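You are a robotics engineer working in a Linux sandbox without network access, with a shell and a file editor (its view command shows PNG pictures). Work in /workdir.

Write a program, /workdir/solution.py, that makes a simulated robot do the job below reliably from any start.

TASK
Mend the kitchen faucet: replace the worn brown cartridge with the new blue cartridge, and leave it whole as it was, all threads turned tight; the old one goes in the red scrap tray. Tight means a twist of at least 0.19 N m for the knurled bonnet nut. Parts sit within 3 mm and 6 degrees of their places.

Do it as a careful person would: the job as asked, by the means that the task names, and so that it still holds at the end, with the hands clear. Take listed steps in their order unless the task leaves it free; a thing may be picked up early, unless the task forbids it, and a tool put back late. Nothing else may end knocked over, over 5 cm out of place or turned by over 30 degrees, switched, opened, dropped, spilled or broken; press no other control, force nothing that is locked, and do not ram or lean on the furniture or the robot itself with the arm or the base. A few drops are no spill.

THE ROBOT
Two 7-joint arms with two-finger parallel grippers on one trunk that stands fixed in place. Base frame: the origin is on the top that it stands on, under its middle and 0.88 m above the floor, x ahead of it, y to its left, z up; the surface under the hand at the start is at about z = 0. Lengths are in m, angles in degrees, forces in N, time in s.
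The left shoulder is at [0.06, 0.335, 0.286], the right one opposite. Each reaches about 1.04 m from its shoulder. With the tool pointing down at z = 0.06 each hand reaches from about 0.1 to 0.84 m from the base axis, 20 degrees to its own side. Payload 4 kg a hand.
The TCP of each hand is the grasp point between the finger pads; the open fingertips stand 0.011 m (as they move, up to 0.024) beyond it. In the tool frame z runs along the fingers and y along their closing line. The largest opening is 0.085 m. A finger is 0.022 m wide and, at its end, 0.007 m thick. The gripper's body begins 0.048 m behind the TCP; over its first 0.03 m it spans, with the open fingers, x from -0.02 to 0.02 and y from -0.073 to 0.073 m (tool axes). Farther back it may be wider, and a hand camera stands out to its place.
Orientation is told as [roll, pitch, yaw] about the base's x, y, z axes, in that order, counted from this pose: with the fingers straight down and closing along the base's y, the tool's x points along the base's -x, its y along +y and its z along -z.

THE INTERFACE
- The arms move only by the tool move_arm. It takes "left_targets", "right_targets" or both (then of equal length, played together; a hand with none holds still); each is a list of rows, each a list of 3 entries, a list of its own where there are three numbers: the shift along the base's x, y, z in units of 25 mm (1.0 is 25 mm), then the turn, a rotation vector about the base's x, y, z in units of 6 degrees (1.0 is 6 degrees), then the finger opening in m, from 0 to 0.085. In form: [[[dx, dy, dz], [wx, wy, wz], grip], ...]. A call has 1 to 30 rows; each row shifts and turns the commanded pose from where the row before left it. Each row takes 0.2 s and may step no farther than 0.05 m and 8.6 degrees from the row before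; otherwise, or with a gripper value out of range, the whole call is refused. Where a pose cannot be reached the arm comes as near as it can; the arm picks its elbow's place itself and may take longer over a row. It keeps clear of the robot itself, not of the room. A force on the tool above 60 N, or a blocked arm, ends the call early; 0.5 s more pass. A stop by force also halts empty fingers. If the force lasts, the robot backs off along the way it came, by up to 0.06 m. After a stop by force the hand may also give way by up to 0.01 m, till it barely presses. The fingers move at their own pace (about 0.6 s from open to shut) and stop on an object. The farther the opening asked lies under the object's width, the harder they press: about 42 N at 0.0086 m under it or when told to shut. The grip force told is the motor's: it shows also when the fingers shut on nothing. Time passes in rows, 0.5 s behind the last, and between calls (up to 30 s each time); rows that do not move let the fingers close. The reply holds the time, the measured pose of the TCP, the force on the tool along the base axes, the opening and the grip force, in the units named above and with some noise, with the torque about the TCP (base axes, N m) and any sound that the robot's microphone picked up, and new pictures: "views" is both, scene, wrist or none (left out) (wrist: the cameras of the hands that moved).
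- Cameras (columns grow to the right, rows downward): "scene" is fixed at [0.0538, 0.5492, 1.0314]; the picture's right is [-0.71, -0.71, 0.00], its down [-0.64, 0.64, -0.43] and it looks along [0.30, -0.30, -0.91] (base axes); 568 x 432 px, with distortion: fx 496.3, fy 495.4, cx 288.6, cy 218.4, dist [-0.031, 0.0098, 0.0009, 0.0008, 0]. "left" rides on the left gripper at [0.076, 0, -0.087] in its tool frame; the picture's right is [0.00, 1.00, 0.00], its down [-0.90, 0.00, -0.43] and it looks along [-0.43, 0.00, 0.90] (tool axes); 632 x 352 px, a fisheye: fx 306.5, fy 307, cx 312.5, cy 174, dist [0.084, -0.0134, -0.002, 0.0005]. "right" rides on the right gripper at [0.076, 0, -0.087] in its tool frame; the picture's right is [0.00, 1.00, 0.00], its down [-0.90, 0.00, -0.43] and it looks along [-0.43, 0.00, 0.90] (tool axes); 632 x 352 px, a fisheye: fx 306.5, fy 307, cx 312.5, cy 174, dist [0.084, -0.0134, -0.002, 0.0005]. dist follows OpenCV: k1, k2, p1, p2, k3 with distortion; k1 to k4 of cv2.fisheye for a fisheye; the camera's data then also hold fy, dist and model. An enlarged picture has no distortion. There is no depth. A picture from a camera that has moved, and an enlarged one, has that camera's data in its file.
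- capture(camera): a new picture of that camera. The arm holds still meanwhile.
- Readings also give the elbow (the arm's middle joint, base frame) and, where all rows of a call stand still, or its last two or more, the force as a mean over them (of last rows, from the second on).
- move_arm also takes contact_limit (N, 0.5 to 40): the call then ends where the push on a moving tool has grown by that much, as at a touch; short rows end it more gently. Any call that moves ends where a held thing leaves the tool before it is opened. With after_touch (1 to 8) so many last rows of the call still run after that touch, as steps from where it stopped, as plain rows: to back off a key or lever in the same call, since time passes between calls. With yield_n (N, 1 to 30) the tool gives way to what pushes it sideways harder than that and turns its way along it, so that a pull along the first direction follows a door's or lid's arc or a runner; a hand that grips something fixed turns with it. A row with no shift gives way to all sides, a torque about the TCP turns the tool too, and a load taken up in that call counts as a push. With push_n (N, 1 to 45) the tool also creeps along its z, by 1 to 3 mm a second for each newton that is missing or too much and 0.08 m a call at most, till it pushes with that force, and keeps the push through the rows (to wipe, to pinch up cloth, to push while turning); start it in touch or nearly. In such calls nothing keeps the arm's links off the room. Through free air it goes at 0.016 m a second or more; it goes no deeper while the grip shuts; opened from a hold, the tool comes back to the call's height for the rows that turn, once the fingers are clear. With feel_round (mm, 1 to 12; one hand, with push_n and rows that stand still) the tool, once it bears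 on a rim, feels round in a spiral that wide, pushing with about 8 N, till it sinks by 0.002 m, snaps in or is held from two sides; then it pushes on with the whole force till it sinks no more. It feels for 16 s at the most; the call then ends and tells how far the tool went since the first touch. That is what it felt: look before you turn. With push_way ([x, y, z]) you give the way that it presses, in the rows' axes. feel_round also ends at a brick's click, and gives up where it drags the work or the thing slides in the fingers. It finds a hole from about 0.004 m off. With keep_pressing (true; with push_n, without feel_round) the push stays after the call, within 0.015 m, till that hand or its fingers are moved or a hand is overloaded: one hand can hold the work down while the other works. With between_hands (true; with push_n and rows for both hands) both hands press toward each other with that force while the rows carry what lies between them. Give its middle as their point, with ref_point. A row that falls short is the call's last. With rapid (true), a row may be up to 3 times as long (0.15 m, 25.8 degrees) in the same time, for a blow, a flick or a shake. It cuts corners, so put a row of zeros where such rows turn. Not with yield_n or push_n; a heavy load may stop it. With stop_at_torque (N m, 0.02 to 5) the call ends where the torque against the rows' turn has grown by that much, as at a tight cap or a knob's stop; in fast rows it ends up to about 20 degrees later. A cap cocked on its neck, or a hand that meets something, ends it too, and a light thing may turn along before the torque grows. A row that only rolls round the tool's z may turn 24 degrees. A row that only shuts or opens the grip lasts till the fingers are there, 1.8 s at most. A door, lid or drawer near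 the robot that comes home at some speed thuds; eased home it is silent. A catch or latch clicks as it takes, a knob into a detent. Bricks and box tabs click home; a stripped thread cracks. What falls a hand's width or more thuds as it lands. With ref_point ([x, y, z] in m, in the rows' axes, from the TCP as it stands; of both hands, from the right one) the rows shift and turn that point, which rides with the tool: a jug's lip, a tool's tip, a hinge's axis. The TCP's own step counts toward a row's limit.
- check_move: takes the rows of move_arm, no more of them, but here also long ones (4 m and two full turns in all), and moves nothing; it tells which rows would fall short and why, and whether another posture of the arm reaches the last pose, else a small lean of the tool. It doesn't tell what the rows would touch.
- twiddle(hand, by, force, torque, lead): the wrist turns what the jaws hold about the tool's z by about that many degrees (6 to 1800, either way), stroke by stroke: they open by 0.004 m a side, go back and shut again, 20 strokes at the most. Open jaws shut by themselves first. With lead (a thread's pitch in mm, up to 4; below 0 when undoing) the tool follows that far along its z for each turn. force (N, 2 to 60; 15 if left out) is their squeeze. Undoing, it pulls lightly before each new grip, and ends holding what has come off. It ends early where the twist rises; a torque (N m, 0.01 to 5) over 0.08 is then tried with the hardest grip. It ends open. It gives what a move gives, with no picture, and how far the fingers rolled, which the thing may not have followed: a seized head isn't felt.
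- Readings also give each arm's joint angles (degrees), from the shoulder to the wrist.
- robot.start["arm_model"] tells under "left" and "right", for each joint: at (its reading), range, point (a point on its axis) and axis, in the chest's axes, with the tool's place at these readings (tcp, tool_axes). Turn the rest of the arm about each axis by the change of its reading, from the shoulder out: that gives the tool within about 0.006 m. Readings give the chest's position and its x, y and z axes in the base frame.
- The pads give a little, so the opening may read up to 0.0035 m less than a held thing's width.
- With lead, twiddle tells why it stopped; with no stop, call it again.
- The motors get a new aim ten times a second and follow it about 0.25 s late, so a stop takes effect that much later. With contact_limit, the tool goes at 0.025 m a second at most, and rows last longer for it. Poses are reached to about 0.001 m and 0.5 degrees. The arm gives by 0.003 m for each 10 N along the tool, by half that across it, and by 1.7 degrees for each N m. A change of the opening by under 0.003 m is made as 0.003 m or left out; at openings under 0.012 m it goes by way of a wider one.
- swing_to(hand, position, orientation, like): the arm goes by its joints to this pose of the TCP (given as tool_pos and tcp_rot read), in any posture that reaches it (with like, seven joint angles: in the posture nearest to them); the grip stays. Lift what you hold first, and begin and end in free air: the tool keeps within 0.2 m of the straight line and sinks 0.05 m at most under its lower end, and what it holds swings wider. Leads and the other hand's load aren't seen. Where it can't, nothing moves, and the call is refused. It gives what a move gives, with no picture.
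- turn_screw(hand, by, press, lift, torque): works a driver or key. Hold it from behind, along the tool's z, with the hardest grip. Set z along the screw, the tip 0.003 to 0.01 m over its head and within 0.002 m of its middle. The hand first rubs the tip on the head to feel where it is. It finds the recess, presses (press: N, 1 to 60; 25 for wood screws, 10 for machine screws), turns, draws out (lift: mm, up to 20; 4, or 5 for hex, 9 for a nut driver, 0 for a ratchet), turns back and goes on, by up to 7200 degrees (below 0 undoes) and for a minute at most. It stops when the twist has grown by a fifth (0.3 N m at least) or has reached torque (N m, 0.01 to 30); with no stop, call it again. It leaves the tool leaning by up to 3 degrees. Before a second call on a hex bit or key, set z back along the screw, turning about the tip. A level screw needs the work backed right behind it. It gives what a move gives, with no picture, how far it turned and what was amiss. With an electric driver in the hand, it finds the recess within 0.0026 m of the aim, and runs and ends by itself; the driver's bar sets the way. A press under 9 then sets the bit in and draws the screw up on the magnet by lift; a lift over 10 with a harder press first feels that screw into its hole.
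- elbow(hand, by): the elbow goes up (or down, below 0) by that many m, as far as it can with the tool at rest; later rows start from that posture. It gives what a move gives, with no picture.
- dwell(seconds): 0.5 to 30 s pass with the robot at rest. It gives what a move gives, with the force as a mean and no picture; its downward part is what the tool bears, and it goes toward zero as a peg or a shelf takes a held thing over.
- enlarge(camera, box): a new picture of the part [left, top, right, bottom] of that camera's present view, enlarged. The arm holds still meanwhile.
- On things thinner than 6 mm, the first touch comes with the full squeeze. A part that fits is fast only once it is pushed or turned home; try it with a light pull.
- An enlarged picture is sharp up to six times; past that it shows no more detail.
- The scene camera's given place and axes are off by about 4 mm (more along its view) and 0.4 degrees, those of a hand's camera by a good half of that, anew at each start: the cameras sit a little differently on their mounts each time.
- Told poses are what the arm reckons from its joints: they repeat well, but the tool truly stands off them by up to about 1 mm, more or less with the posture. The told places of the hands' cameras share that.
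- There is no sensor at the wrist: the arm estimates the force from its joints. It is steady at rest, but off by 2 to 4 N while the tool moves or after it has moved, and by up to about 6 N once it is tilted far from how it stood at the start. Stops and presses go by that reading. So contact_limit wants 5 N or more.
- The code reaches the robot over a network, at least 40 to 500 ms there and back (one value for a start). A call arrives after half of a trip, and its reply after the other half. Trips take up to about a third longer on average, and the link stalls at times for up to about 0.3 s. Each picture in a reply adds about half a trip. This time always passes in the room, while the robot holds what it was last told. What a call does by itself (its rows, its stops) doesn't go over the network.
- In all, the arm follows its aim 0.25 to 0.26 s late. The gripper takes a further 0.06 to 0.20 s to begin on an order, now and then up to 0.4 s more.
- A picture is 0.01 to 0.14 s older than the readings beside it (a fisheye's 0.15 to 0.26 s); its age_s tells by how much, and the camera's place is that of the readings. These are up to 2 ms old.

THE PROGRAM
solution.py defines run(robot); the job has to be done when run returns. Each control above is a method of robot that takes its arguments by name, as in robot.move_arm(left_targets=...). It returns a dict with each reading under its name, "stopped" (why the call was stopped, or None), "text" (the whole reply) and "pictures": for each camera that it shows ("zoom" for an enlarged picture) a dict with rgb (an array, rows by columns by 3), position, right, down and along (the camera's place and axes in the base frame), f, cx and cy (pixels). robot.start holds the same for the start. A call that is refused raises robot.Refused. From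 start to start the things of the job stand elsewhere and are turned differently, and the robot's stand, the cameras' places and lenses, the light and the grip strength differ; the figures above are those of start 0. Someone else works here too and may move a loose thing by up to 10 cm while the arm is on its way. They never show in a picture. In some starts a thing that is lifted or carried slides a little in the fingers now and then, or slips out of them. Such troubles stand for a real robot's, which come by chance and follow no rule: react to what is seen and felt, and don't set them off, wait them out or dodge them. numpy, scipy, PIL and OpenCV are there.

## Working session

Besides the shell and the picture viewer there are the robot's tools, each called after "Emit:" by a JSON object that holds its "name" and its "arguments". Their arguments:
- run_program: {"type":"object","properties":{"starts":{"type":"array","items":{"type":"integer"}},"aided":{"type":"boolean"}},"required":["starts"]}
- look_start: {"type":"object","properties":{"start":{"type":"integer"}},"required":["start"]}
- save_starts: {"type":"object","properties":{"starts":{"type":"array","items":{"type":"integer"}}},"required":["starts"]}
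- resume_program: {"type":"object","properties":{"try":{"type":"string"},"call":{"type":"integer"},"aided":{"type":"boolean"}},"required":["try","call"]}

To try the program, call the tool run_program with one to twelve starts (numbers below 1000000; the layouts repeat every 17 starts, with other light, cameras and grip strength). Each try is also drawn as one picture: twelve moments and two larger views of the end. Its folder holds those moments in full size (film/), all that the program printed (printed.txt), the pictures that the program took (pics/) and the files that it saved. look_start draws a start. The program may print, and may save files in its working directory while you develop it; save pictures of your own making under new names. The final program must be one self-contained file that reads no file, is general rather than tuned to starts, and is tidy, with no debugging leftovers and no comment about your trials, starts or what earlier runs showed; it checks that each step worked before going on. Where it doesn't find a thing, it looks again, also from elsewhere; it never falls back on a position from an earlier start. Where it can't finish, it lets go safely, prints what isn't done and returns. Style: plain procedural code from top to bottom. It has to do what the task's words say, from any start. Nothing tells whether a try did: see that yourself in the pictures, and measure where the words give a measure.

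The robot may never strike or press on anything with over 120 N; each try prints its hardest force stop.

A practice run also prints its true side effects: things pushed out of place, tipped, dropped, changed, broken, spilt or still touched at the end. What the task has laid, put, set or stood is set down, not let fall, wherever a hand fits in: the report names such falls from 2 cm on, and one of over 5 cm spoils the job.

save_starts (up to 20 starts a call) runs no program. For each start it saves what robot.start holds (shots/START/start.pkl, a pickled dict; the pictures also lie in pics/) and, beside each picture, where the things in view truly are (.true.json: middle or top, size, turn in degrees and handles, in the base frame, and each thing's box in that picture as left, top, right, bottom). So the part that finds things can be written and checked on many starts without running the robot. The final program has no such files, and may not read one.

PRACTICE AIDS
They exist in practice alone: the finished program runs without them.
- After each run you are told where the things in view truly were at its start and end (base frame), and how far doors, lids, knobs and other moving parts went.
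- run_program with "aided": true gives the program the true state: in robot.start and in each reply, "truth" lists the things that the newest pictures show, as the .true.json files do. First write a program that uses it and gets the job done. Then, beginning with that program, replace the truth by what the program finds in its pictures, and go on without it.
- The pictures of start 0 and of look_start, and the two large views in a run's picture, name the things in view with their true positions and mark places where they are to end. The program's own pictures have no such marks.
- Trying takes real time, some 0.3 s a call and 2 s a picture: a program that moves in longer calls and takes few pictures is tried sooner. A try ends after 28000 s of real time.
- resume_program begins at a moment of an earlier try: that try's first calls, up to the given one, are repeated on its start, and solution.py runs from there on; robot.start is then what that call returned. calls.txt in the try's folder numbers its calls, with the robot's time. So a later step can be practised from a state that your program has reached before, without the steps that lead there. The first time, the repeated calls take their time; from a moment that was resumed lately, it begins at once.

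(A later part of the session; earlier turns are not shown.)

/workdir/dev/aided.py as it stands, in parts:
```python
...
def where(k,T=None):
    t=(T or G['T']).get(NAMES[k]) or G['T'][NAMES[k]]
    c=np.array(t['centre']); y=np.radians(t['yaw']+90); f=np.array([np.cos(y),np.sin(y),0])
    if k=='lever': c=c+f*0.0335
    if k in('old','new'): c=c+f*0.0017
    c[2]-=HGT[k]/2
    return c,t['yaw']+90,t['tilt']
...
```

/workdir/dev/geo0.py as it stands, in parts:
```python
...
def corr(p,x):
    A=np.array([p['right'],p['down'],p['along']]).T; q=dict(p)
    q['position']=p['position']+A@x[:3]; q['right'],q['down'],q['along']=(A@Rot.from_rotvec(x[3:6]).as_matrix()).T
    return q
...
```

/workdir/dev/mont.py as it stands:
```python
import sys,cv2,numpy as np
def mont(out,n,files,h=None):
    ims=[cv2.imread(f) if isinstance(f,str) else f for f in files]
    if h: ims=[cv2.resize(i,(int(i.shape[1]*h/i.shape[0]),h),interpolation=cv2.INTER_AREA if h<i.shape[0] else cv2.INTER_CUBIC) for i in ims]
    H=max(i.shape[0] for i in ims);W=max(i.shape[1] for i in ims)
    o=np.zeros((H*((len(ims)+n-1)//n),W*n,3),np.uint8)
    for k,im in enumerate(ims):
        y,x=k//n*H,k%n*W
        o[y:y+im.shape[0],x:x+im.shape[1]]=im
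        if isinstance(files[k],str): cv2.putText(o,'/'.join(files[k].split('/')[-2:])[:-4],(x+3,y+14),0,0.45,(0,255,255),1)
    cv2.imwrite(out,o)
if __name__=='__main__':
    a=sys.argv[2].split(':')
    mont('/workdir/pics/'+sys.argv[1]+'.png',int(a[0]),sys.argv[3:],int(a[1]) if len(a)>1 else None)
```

View /workdir/pics/a.png

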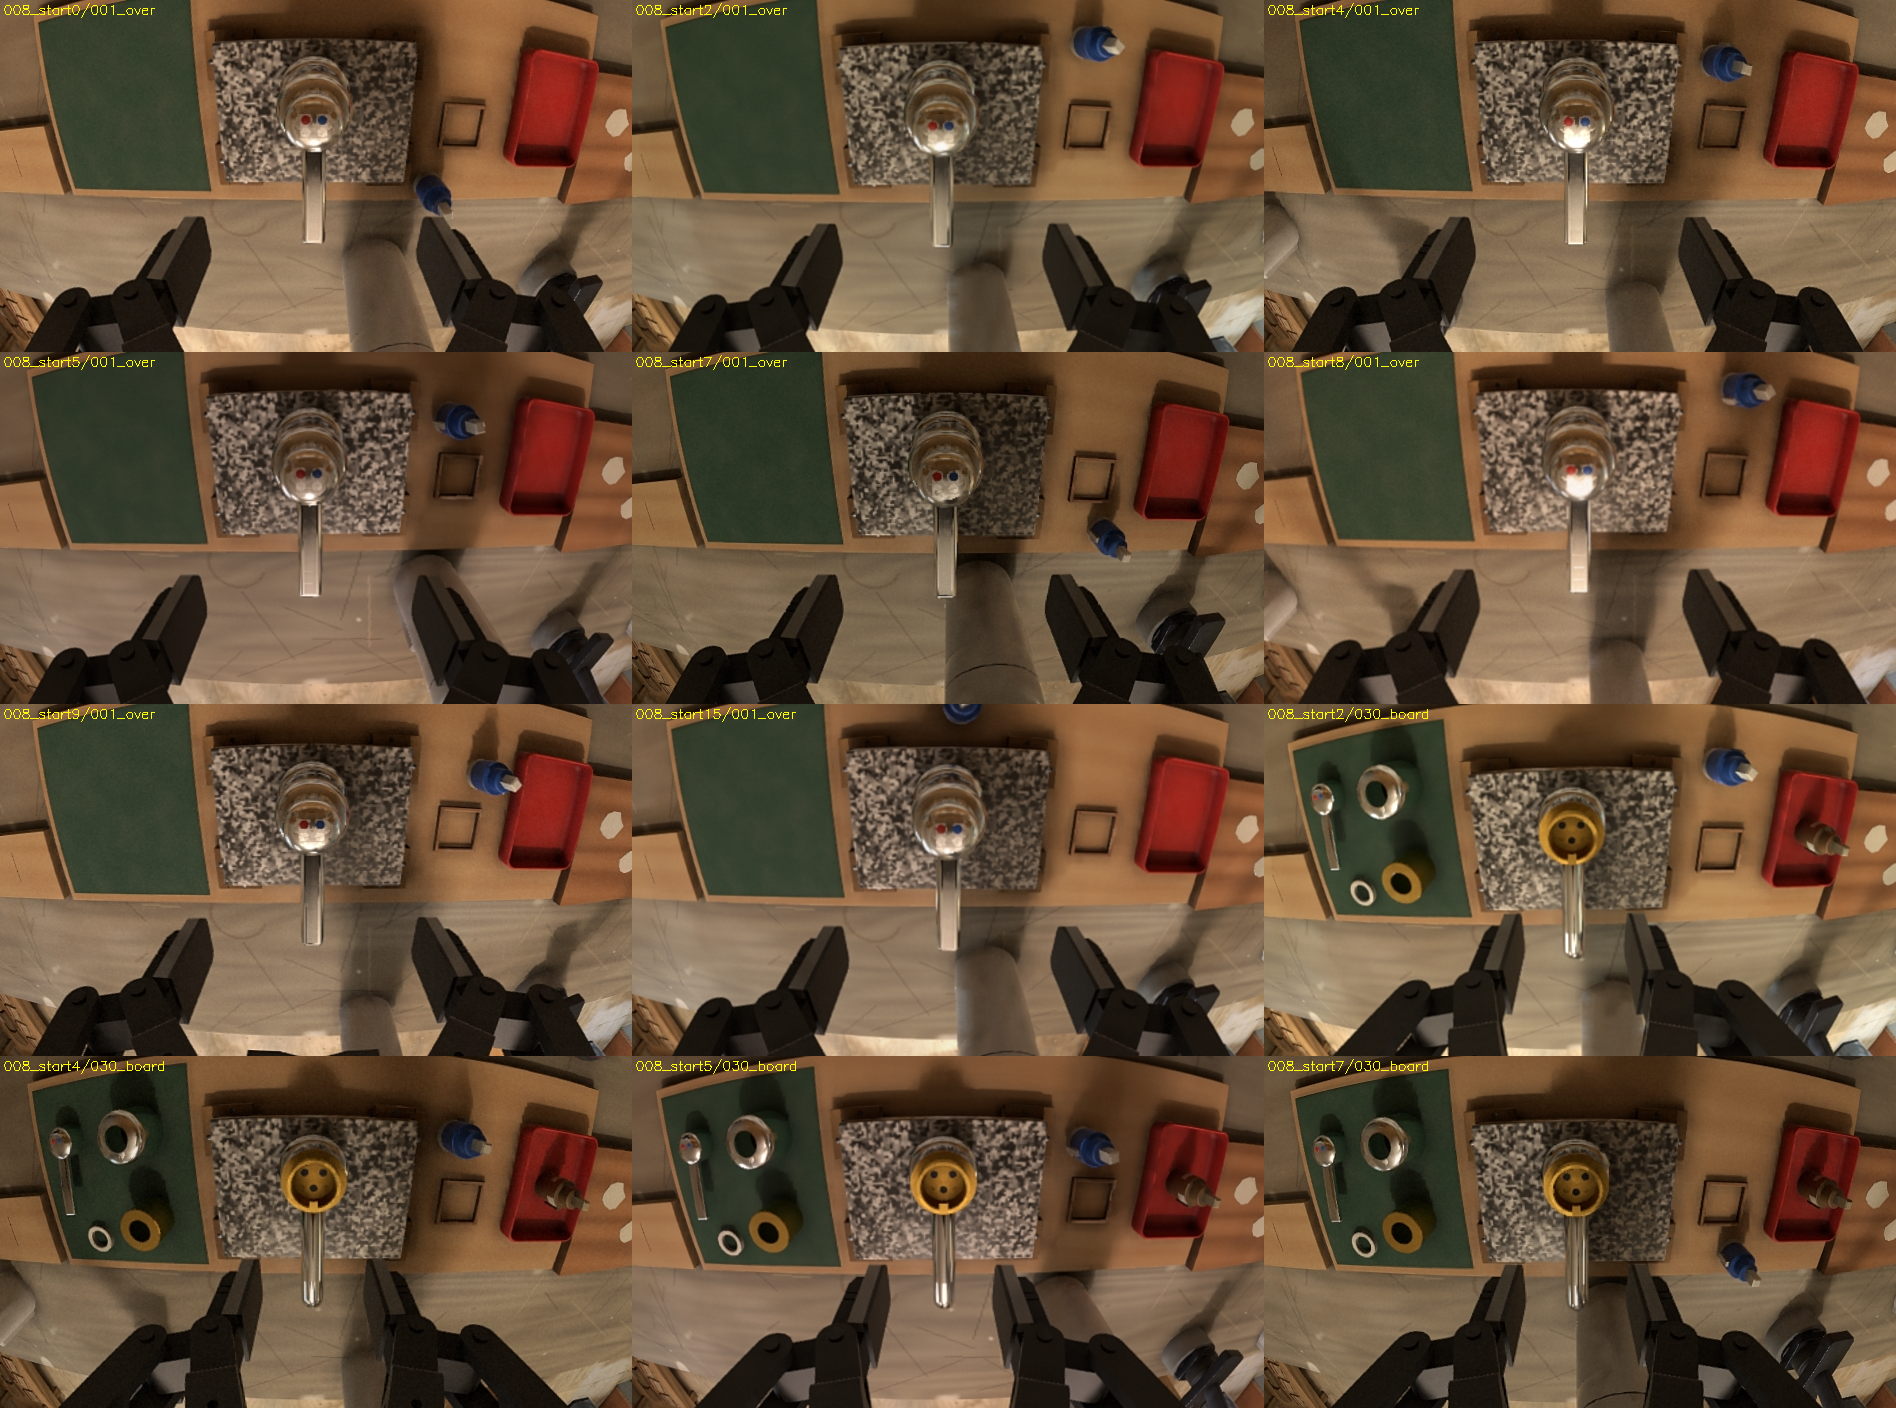

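View /workdir/pics/b.png

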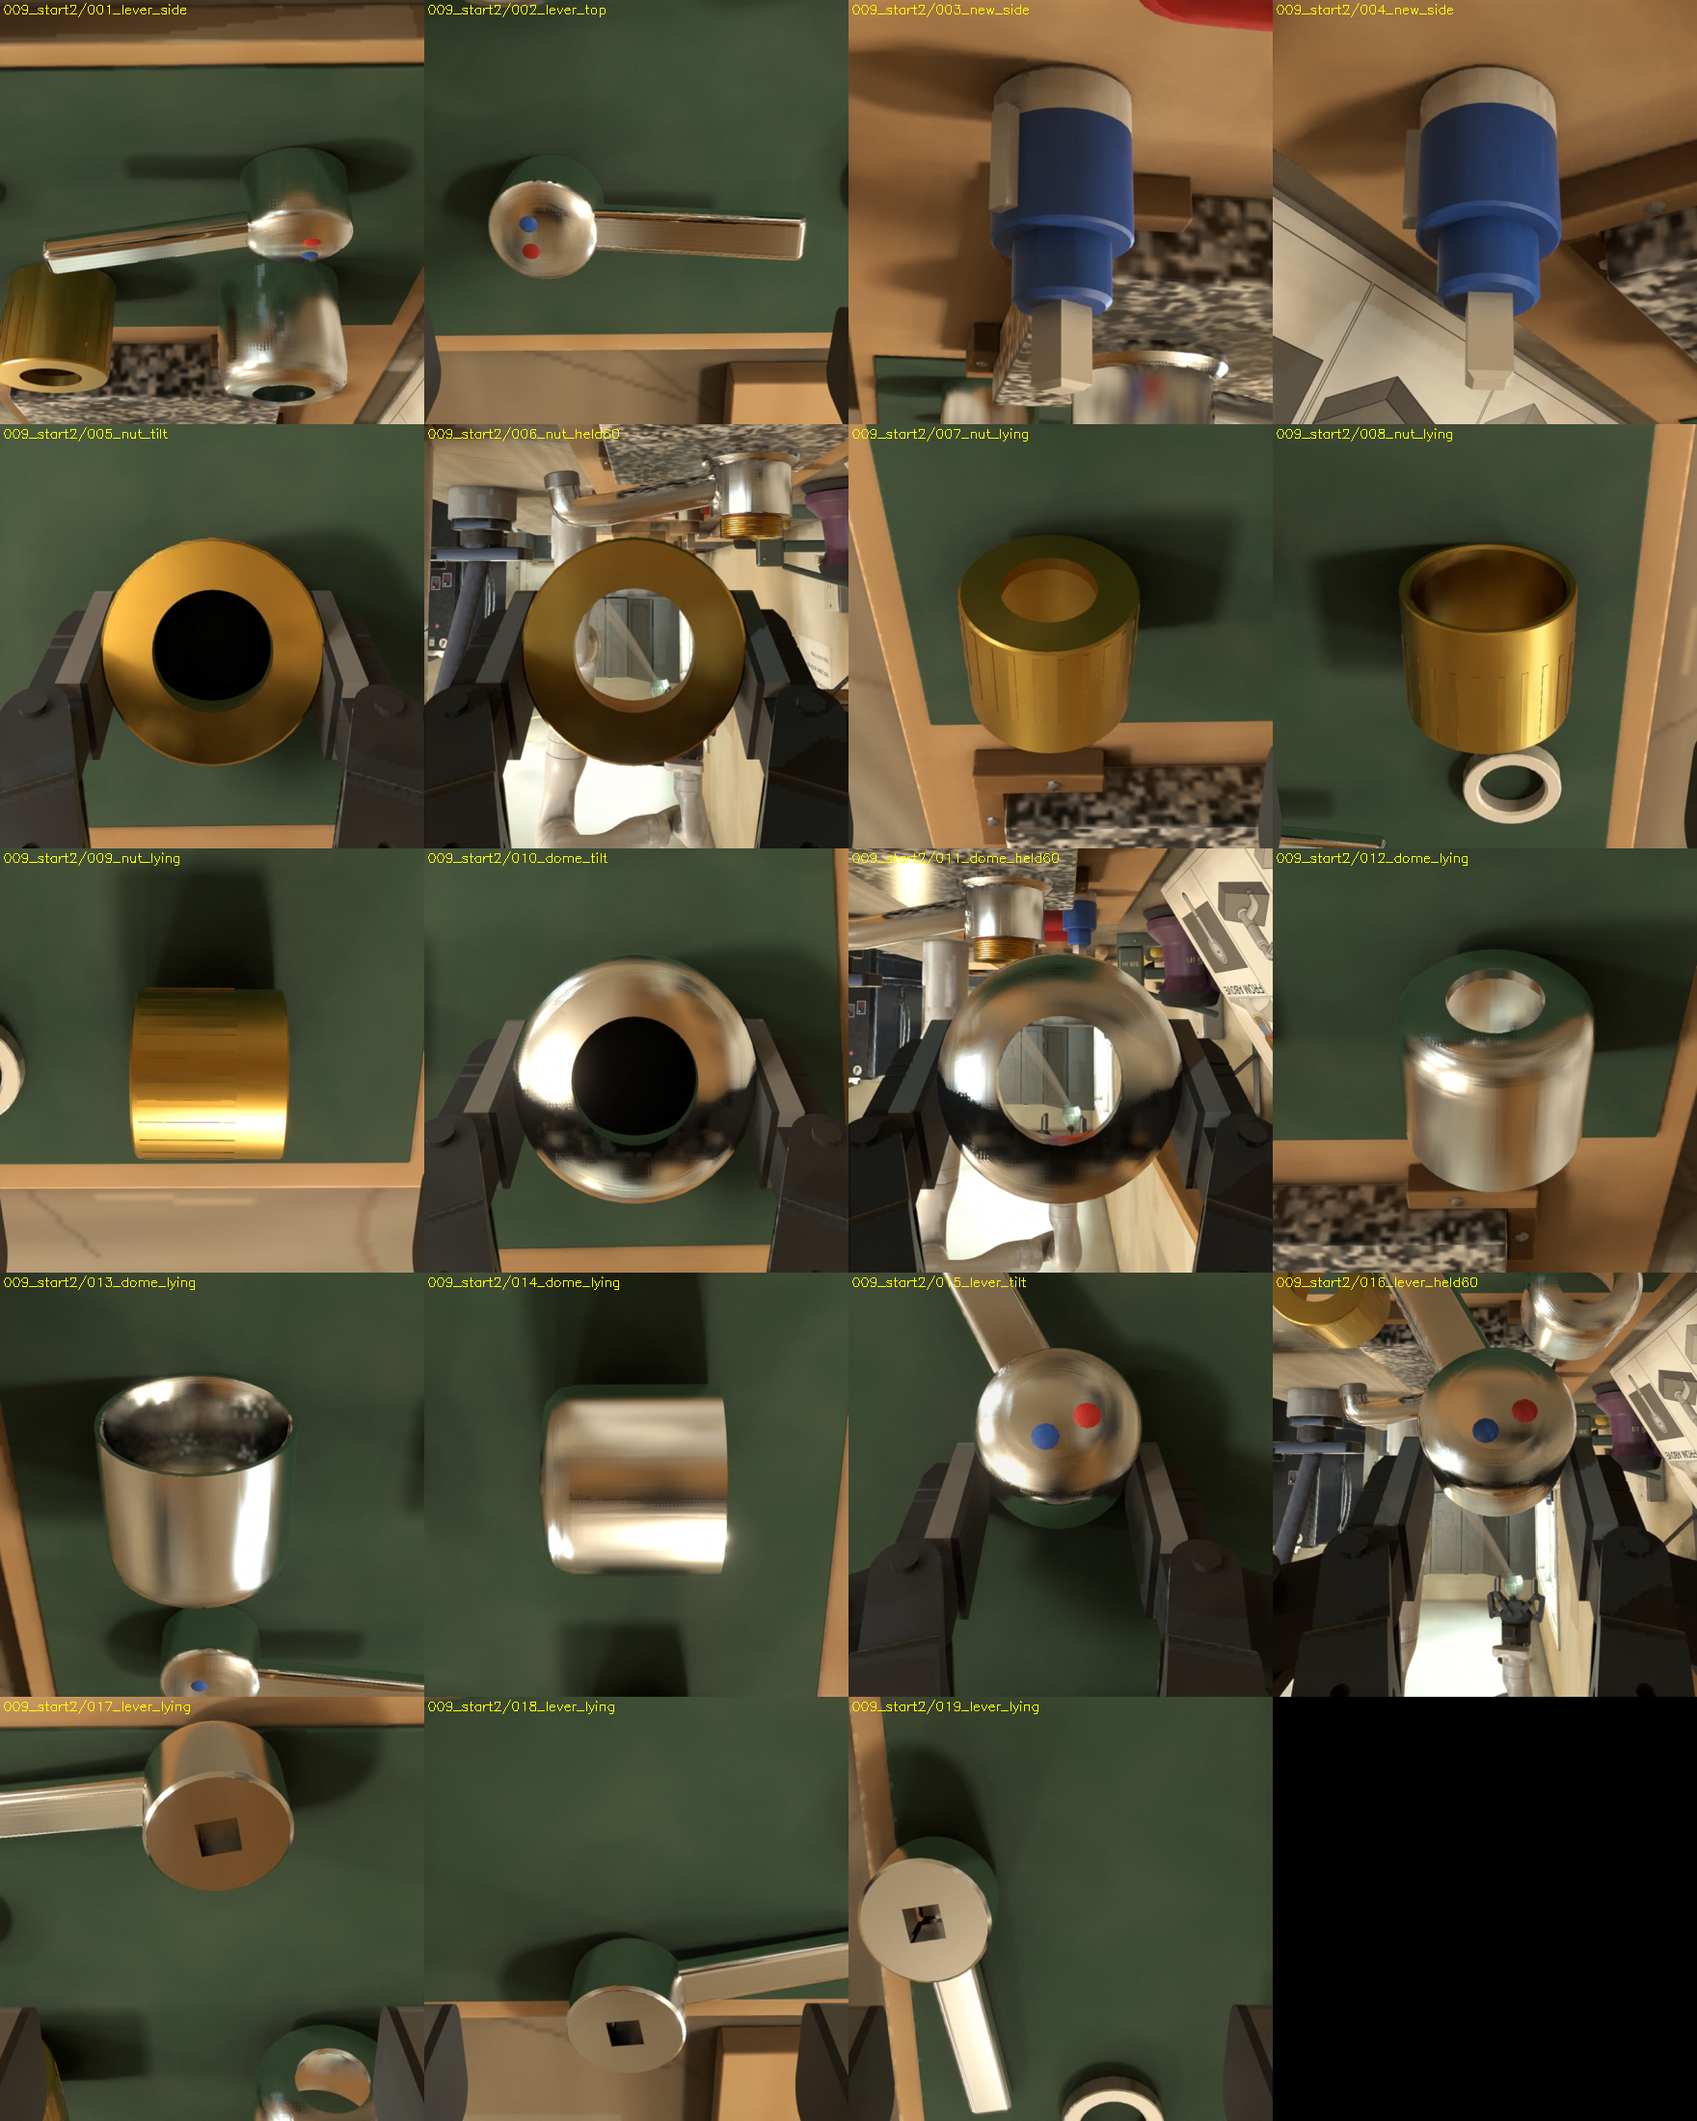

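View /workdir/pics/c.png

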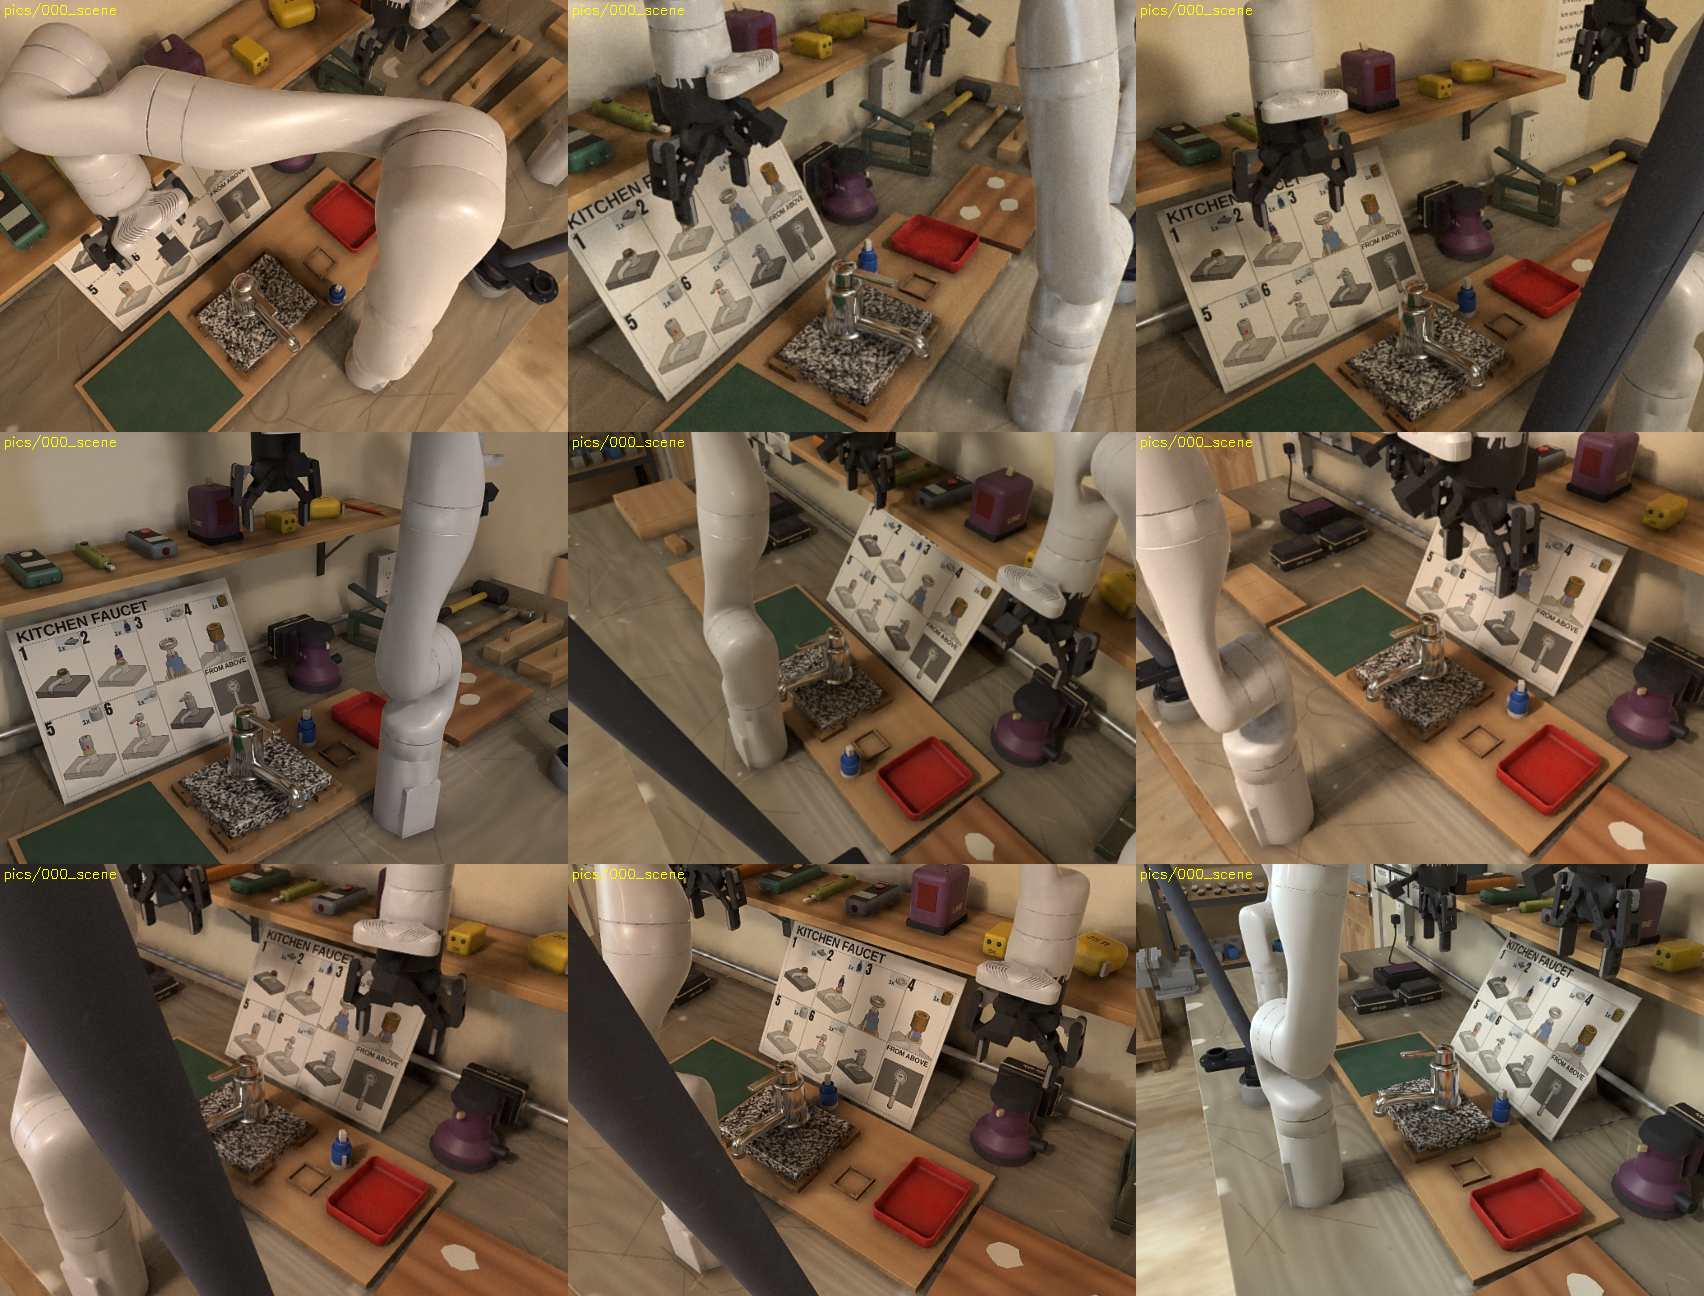

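```bash
mkdir -p /workdir/dev/src; cd /workdir/dev; cat > src/1_geo.py <<'EOF'
"""Replace the cartridge of a kitchen faucet.

The faucet is taken apart from the top, its parts are laid on the green mat, the worn cartridge is
set into the tray, and all is put together again round the new one. Parts are found by fitting
their outlines to the pictures of the hand's camera. Each is put back on the pose in which that
camera saw it when it came off.

Lengths are in mm, angles in degrees, poses are 4 x 4 matrices in the robot's base frame. The bench
frame has its origin on the faucet's axis, x toward the wall and y toward the mat.
"""
from types import SimpleNamespace

import cv2
import numpy as np
from scipy.spatial.transform import Rotation

S = SimpleNamespace()


# ---------------------------------------------------------------- poses and solids

def pose(at=(0, 0, 0), yaw=0, pitch=0, roll=0):
    T = np.eye(4)
    T[:3, :3] = Rotation.from_euler('xyz', [roll, pitch, yaw], degrees=True).as_matrix()
    T[:3, 3] = at
    return T


def nudge(step):
    """The pose made of a shift and a rotation vector."""
    T = pose(step[:3])
    T[:3, :3] = Rotation.from_rotvec(step[3:], degrees=True).as_matrix()
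    return T


def shifted(T, by):
    T = T.copy()
    T[:3, 3] += by
    return T


def inverse(T):
    return np.linalg.inv(T)


def apply(T, points):
    return np.asarray(points) @ T[:3, :3].T + T[:3, 3]


def norm(v):
    return np.sqrt(np.einsum('...i,...i', v, v))


def unit(v):
    return v / (norm(v)[..., None] + 1e-9)


def wrap(angle):
    return (angle + 180) % 360 - 180


def heading(v):
    return np.degrees(np.arctan2(v[1], v[0]))


def tilt(T):
    return np.degrees(np.arccos(np.clip(T[2, 2], -1, 1)))


def cylinder(radius, low, high, at=(0, 0), top=0., bottom=0., hollow=False):
    """An upright cylinder; top and bottom are the radii that its rims are rounded by."""
    T = pose((*at, (low + high) / 2))
    return SimpleNamespace(T=T, back=inverse(T), half=np.array([radius, radius, (high - low) / 2]),
                           round=True, top=top, bottom=bottom, hollow=hollow)


def box(xs, ys, zs, pitch=0, fillet=0., hollow=False):
    T = pose(np.mean([xs, ys, zs], axis=1), pitch=pitch)
    return SimpleNamespace(T=T, back=inverse(T), half=np.ptp([xs, ys, zs], axis=1) / 2,
                           round=False, top=fillet, bottom=fillet, hollow=hollow)


def distance(bodies, points):
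    """Signed distance from points to the nearest of some (shape, pose) pairs."""
    nearest = np.full(points.shape[:-1], np.inf)
    for shape, T in bodies:
        gap, back = np.inf, inverse(T)
        for solid in shape:
            x, y, z = apply(solid.back @ back, points.reshape(-1, 3)).T
            fillet = np.where(z > 0, solid.top, solid.bottom)
            sides = [np.hypot(x, y), abs(z)] if solid.round else [abs(x), abs(y), abs(z)]
            over = np.array(sides) - solid.half[-len(sides):, None] + fillet
            d = norm(np.maximum(over, 0).T) + np.minimum(over.max(0), 0) - fillet
            gap = np.maximum(gap, -d) if solid.hollow else np.minimum(gap, d)
        nearest = np.minimum(nearest, gap.reshape(nearest.shape))
    return nearest


def skin(shape):
    """Points spread over the outside of a shape."""
    points = []
    for solid in shape:
        if not solid.hollow:
            step = max(4, solid.half.min() / 2.5)
            grid = np.meshgrid(*[np.linspace(-1, 1, int(2 * h / step) + 2) for h in solid.half])
            grid = np.stack(grid, -1).reshape(-1, 3)
            grid = grid[abs(grid).max(1) == 1]
            if solid.round:
                grid[:, :2] = unit(grid[:, :2]) * abs(grid[:, :2]).max(1, keepdims=True)
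            points.append(apply(solid.T, grid * solid.half))
    return np.concatenate(points)


def wires(shape, step):
    """The curves that edges in a picture come from, as rows of point, tangent and rounding radius."""
    rows = []
    for solid in shape:
        curves = []
        if solid.round:
            radius, _, half = solid.half
            angle = np.linspace(0, 2 * np.pi, int(2 * np.pi * radius / step) + 4, endpoint=False)
            out = np.stack([np.cos(angle), np.sin(angle), 0 * angle], 1)
            for side, fillet in ((1, solid.top), (-1, solid.bottom)):
                rim = out * (radius - fillet) + [0, 0, side * (half - fillet)]
                curves.append((rim, np.cross([0, 0, 1], out), fillet))
            heights = np.arange(solid.bottom - half + step / 2, half - solid.top, step)
            if not solid.hollow:
                curves.append((np.outer(heights, [0, 0, 1]), [0, 0, 1], radius))
        else:
            core = solid.half - solid.top
            for i, along in enumerate(np.eye(3)):
                line = np.outer(np.arange(step / 2 - core[i], core[i], step), along)
                for corner in ((0, 1, 1), (0, 1, -1), (0, -1, 1), (0, -1, -1)):
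                    curves.append((line + np.roll(corner, i) * core, along, solid.top))
        for points, tangent, fillet in curves:
            tangents = np.broadcast_to(tangent, points.shape) @ solid.T[:3, :3].T
            for radius in {fillet, -fillet}:
                rows.append(np.c_[apply(solid.T, points), tangents, np.full(len(points), radius)])
    return np.concatenate(rows)


EOF
cat > src/3_see.py <<'EOF'
# ---------------------------------------------------------------- outlines in pictures

def make_view(picture, mount=None):
    """A picture with its camera's pose and its colour gradients."""
    eye = np.eye(4)
    eye[:3] = np.transpose([picture['right'], picture['down'], picture['along'],
                            np.multiply(picture['position'], 1000)])
    smooth = cv2.GaussianBlur(np.log(picture['rgb'].astype(np.float32) + 20), (0, 0), 1.0)
    slopes = [cv2.Sobel(smooth, -1, i, 1 - i, scale=1 / 8) for i in (1, 0)]
    return SimpleNamespace(picture=picture, rgb=picture['rgb'], slopes=slopes, fields={},
                           eye=eye if mount is None else eye @ mount, hidden=[])


def project(view, points):
    picture = view.picture
    seen = (np.asarray(points) - view.eye[:3, 3]) @ view.eye[:3, :3]
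    off_axis = norm(seen[..., :2]) + 1e-9
    angle = np.arctan2(off_axis, seen[..., 2])
    if picture.get('model') == 'fisheye':
        radius = angle * np.polyval([*picture['dist'][::-1], 1], np.minimum(angle, 1.4) ** 2)
    else:
        radius = np.tan(np.minimum(angle, 1.4))
        if picture.get('model') == 'radial':
            radius = radius * np.polyval([*picture['dist'][1::-1], 1], np.minimum(radius, 1) ** 2)
    focal = np.array([picture['f'], picture.get('fy', picture['f'])])
    return seen[..., :2] * (radius / off_axis)[..., None] * focal + [picture['cx'], picture['cy']]


def scale(view, point):
    """Pixels to the mm at a point."""
    return view.picture['f'] / norm(point - view.eye[:3, 3])


def within(view, pixels, margin=0):
    return ((pixels >= margin) & (pixels < np.subtract(view.rgb.shape[1::-1], 1 + margin))).all(-1)


def sample(image, pixels):
    """An image's values at a table of places."""
    return cv2.remap(image, pixels.astype(np.float32), None, cv2.INTER_LINEAR)


def outline(name, T, view, step=1.5, others=()):
    """Points of a part that show as edges in a view, with their pixels and the edges' normals."""
    if (name, step) not in WIRES:
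        WIRES[name, step] = wires(PARTS[name].shape, step)
    rows = WIRES[name, step]
    points, tangents = apply(T, rows[:, :3]), rows[:, 3:6] @ T[:3, :3].T
    points = points + unit(np.cross(tangents, points - view.eye[:3, 3])) * rows[:, 6:]
    bodies = [(PARTS[name].shape, T)]
    keep = (abs(distance(bodies, points)) < 0.25) & within(view, project(view, points), 3)
    points, tangents = points[keep], tangents[keep]
    rays = unit(view.eye[:3, 3] - points)
    for lengths in (np.arange(1, 6, 1.5), np.arange(7, 70, 2.5)):
        keep = distance(bodies, points[:, None] + rays[:, None] * lengths[:, None]).min(1) > -0.15
        points, tangents, rays = points[keep], tangents[keep], rays[keep]
    blockers = [*others, *view.hidden]
    if blockers:
        span = norm(view.eye[:3, 3] - points)[:, None, None] - 40
        steps = np.linspace(0.2, 1, 24)[:, None] ** 2
        keep = distance(blockers, points[:, None] + rays[:, None] * span * steps).min(1) > 0
        points, tangents = points[keep], tangents[keep]
    pixels = project(view, points)
    return points, pixels, unit(project(view, points + 0.1 * tangents) - pixels) @ [[0, 1], [-1, 0]]


def edges_near(view, pixels, normals, reach):
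    """Edges that cross each normal within reach pixels: their offsets and their strengths, 0 to 1."""
    offsets = np.arange(-np.ceil(reach) - 1, np.ceil(reach) + 2)
    places = pixels[:, None] + normals[:, None] * offsets[:, None]
    gx, gy = (sample(slope, places) for slope in view.slopes)
    nx, ny = normals.T[:, :, None, None]
    across, along = norm(gx * nx + gy * ny), norm(gy * nx - gx * ny)
    before, here, after = across[:, :-2], across[:, 1:-1], across[:, 2:]
    peak = (here > before) & (here >= after)
    clear = np.maximum(here - 1.5 * along[:, 1:-1], 0)
    fraction = 0.5 * (after - before) / np.maximum(2 * here - before - after, 1e-6)
    return offsets[1:-1] + fraction * peak, peak * clear ** 2 / (clear ** 2 + FAINT ** 2)


def refine(name, T, views, spread, reaches=(3, 1.5, 0.8, 0.5), others=(), camera_spread=None):
    """Move a part's pose till its outline lies on the pictures' edges.

    spread tells how far the pose may be off along and about the part's own axes. With
    camera_spread, the way that the camera sits on the hand is fitted too, and put right.
    """
    centre = pose((0, 0, PARTS[name].height / 2))
    spread = np.r_[spread, [] if camera_spread is None else camera_spread] + 1e-6
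    basis = [nudge(0.01 * axis) for axis in np.eye(6)]
    total = np.zeros(len(spread))
    for reach in reaches:
        slopes, offsets, strengths = [], [], []
        for view in views:
            points, pixels, normals = outline(name, T, view, others=others)
            if len(points):
                frame, size = T @ centre, scale(view, T[:3, 3])
                moves = [frame @ step @ inverse(frame) for step in basis]
                moves += [view.eye @ inverse(step) @ inverse(view.eye) for step in basis]
                moved = np.array([project(view, apply(move, points)) for move in moves[:len(spread)]])
                slopes.append(((moved - pixels) * normals).sum(-1).T / (0.01 * size))
                offset, strength = edges_near(view, pixels, normals, 2 * reach * size)
                offsets.append(offset / size)
                strengths.append(strength)
        if not slopes:
            break
        step = np.zeros(len(spread))
        for width in np.linspace(0.8, 0.4, 5) * reach:
            matrix, pull = np.diag(spread ** -2), -total * spread ** -2
            for slope, offset, strength in zip(slopes, offsets, strengths):
                weight = strength * np.exp(-0.5 * ((offset - (slope @ step)[:, None]) / width) ** 2)
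                weight /= (weight.sum(1, keepdims=True) + 0.3) * (2 * reach) ** 2
                matrix = matrix + (slope.T * weight.sum(1)) @ slope
                pull = pull + slope.T @ (weight * offset).sum(1)
            step = np.linalg.solve(matrix, pull)
        total += step
        T = T @ centre @ nudge(step[:6]) @ inverse(centre)
        if camera_spread is not None:
            S.mount = S.mount @ nudge(step[6:])
            for view in views:
                view.eye = view.eye @ nudge(step[6:])
    return T


def support(name, T, views, others=(), slack=0.5):
    """For each visible point of a part's outline, how well the pictures bear it out, 0 to 1."""
    marks = [np.zeros(0)]
    for view in views:
        points, pixels, normals = outline(name, T, view, others=others)
        if len(points):
            width = max(slack * scale(view, T[:3, 3]), 0.8)
            offset, strength = edges_near(view, pixels, normals, 2 * width)
            marks.append((strength * np.exp(-0.5 * (offset / width) ** 2)).max(1))
    return np.concatenate(marks)


EOF
cat > src/2_shapes.py <<'EOF'
# ---------------------------------------------------------------- what the things look like

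CARTRIDGE = [cylinder(17.5, 0, 10), cylinder(17.5, 10, 40), cylinder(12, 40, 56),
             box((-6, 6), (-6, 6), (55, 76)), box((-20.8, -16.5), (-2.5, 2.5), (10, 34))]
PARTS = {
    'lever': SimpleNamespace(height=28, seat=138, shape=[
        cylinder(19, 0, 26, top=3), box((-86, -16), (-8, 8), (22.5, 29.5), pitch=8, fillet=1.5),
        cylinder(3, 25, 28, at=(4, 5)), cylinder(3, 25, 28, at=(4, -5)),
        box((-6, 6), (-6, 6), (0, 17), hollow=True)]),
    'dome': SimpleNamespace(height=49, seat=87, shape=[
        cylinder(28, 0, 49, top=7), cylinder(26, 0, 46.5, top=6, hollow=True), cylinder(13, 46.5, 49, hollow=True)]),
    'nut': SimpleNamespace(height=42, seat=90, shape=[
        cylinder(25, 0, 42), cylinder(22, 0, 37, hollow=True), cylinder(13, 37, 42, hollow=True)]),
    'ring': SimpleNamespace(height=8, seat=119, shape=[cylinder(18.5, 0, 8), cylinder(12.5, 0, 8, hollow=True)]),
    'old': SimpleNamespace(height=76, seat=79, shape=CARTRIDGE),
    'new': SimpleNamespace(height=76, seat=79, shape=CARTRIDGE),
}
WIRES = {}
FAINT = 0.015


EOF
cat > off.py <<'EOF'
import sys,glob,pickle,time,os
import numpy as np, cv2
sys.path.insert(0,'/workdir/dev')
from mont import mont
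for f in sorted(glob.glob('/workdir/dev/src/*.py')): exec(compile(open(f).read(),f,'exec'))
np.set_printoptions(precision=2,suppress=True,linewidth=170)
NAMES=dict(lever='lever handle',dome='dome cover',nut='knurled bonnet nut',ring='pressure ring',old='worn brown cartridge',new='new blue cartridge')
HGT=dict(lever=35,dome=49,nut=42,ring=8,old=76,new=76)
def load(f): return pickle.load(open(f,'rb'))
def tpose(k,truth):
    t=[t for t in truth if t['name']==NAMES[k]]
    if not t: return None
    t=t[0]; T=pose(np.array(t['centre'])*1000,t['yaw']+90)
    return T@pose((dict(lever=33.5,old=1.7,new=1.7).get(k,0),0,-HGT[k]/2))
def draw(view,items,others=(),im=None):
    im=view.rgb[:,:,::-1].copy() if im is None else im
    for k,T,*c in items:
        for u in outline(k,T,view,others=others)[1]: cv2.circle(im,tuple(np.round(u*16).astype(int)),16 if view.rgb.shape[0]>500 else 4,c[0] if c else (255,0,255),-1,cv2.LINE_AA,4)
    return im
def crop(view,im,P,half,size=440):
    u=project(view,P); h=half*scale(view,P)
    M=np.array([[size/2/h,0,size/2-u[0]*size/2/h],[0,size/2/h,size/2-u[1]*size/2/h]])
    return cv2.warpAffine(im,M,(size,size),flags=cv2.INTER_CUBIC)
EOF
cat > t1.py <<'EOF'
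exec(open('/workdir/dev/off.py').read())
R='/workdir/runs/008_start2/'
d=load(R+'015_nut_seated.pkl'); print([t for t in d['truth'] if t['name'] in NAMES.values()]); print({k:v for k,v in d['pic'].items() if k!='rgb'})
S.mount=np.eye(4)
fs=['002_cal','003_cal','004_cal','005_lever_seated','006_lever_gripped']
D=[load(R+f+'.pkl') for f in fs]; V=[make_view(d['pic']) for d in D]
T=tpose('lever',D[0]['truth']); t=time.time()
T2=refine('lever',T,V,[2,2,0,0,0,2],reaches=(4,3,2,1.5,1,.8,.5,.5),camera_spread=[2.5,2.5,2.5,.25,.25,.25]); print(time.time()-t)
print(S.mount[:3,3],Rotation.from_matrix(S.mount[:3,:3]).as_rotvec(degrees=True),(inverse(T)@T2)[:3,3])
ims=[draw(v,[('lever',T2)]) for v in V[1:]]
for f,k in (('010_dome_seated','dome'),('015_nut_seated','nut'),('020_ring_seated','ring'),('025_old_seated','old'),('011_dome_gripped','dome')):
    v=make_view(load(R+f+'.pkl')['pic'],S.mount); ims.append(draw(v,[(k,shifted(T2,(0,0,PARTS[k].seat-138)))]))
mont('/workdir/pics/a.png',3,ims)
EOF
python3 t1.py
```

```text
[{'name': 'new blue cartridge', 'centre': [0.403, 0.186, 0.053], 'size': [0.035, 0.038, 0.076], 'yaw': 49.0, 'tilt': 0, 'foot_top_z': [0.015, 0.091]}, {'name': 'pressure ring', 'centre': [0.362, 0.348, 0.123], 'size': [0.037, 0.037, 0.008], 'yaw': -97.0, 'tilt': 0, 'foot_top_z': [0.119, 0.127]}, {'name': 'dome cover', 'centre': [0.427, 0.532, 0.042], 'size': [0.056, 0.056, 0.049], 'yaw': -97.0, 'tilt': 0, 'foot_top_z': [0.017, 0.066]}, {'name': 'knurled bonnet nut', 'centre': [0.363, 0.348, 0.111], 'size': [0.05, 0.05, 0.042], 'yaw': -97.0, 'tilt': 0, 'foot_top_z': [0.09, 0.132]}, {'name': 'lever handle', 'centre': [0.405, 0.634, 0.035], 'size': [0.038, 0.105, 0.035], 'yaw': -96.0, 'tilt': 0, 'foot_top_z': [0.017, 0.052]}, {'name': 'worn brown cartridge', 'centre':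 [0.361, 0.348, 0.117], 'size': [0.035, 0.038, 0.076], 'yaw': -97.0, 'tilt': 0, 'foot_top_z': [0.079, 0.155]}]
{'position': array([0.44, 0.34, 0.31]), 'right': array([-0.12, -0.99,  0.  ]), 'down': array([-0.9 ,  0.11,  0.43]), 'along': array([-0.43,  0.05, -0.9 ]), 'f': 1276.7, 'cx': 313.5, 'cy': 412.8, 'age_s': 0.225}
0.14376449584960938
[ 1.19 -1.78 -2.34] [-0.16  0.11  0.06] [ 0.55  0.59 -0.  ]
```

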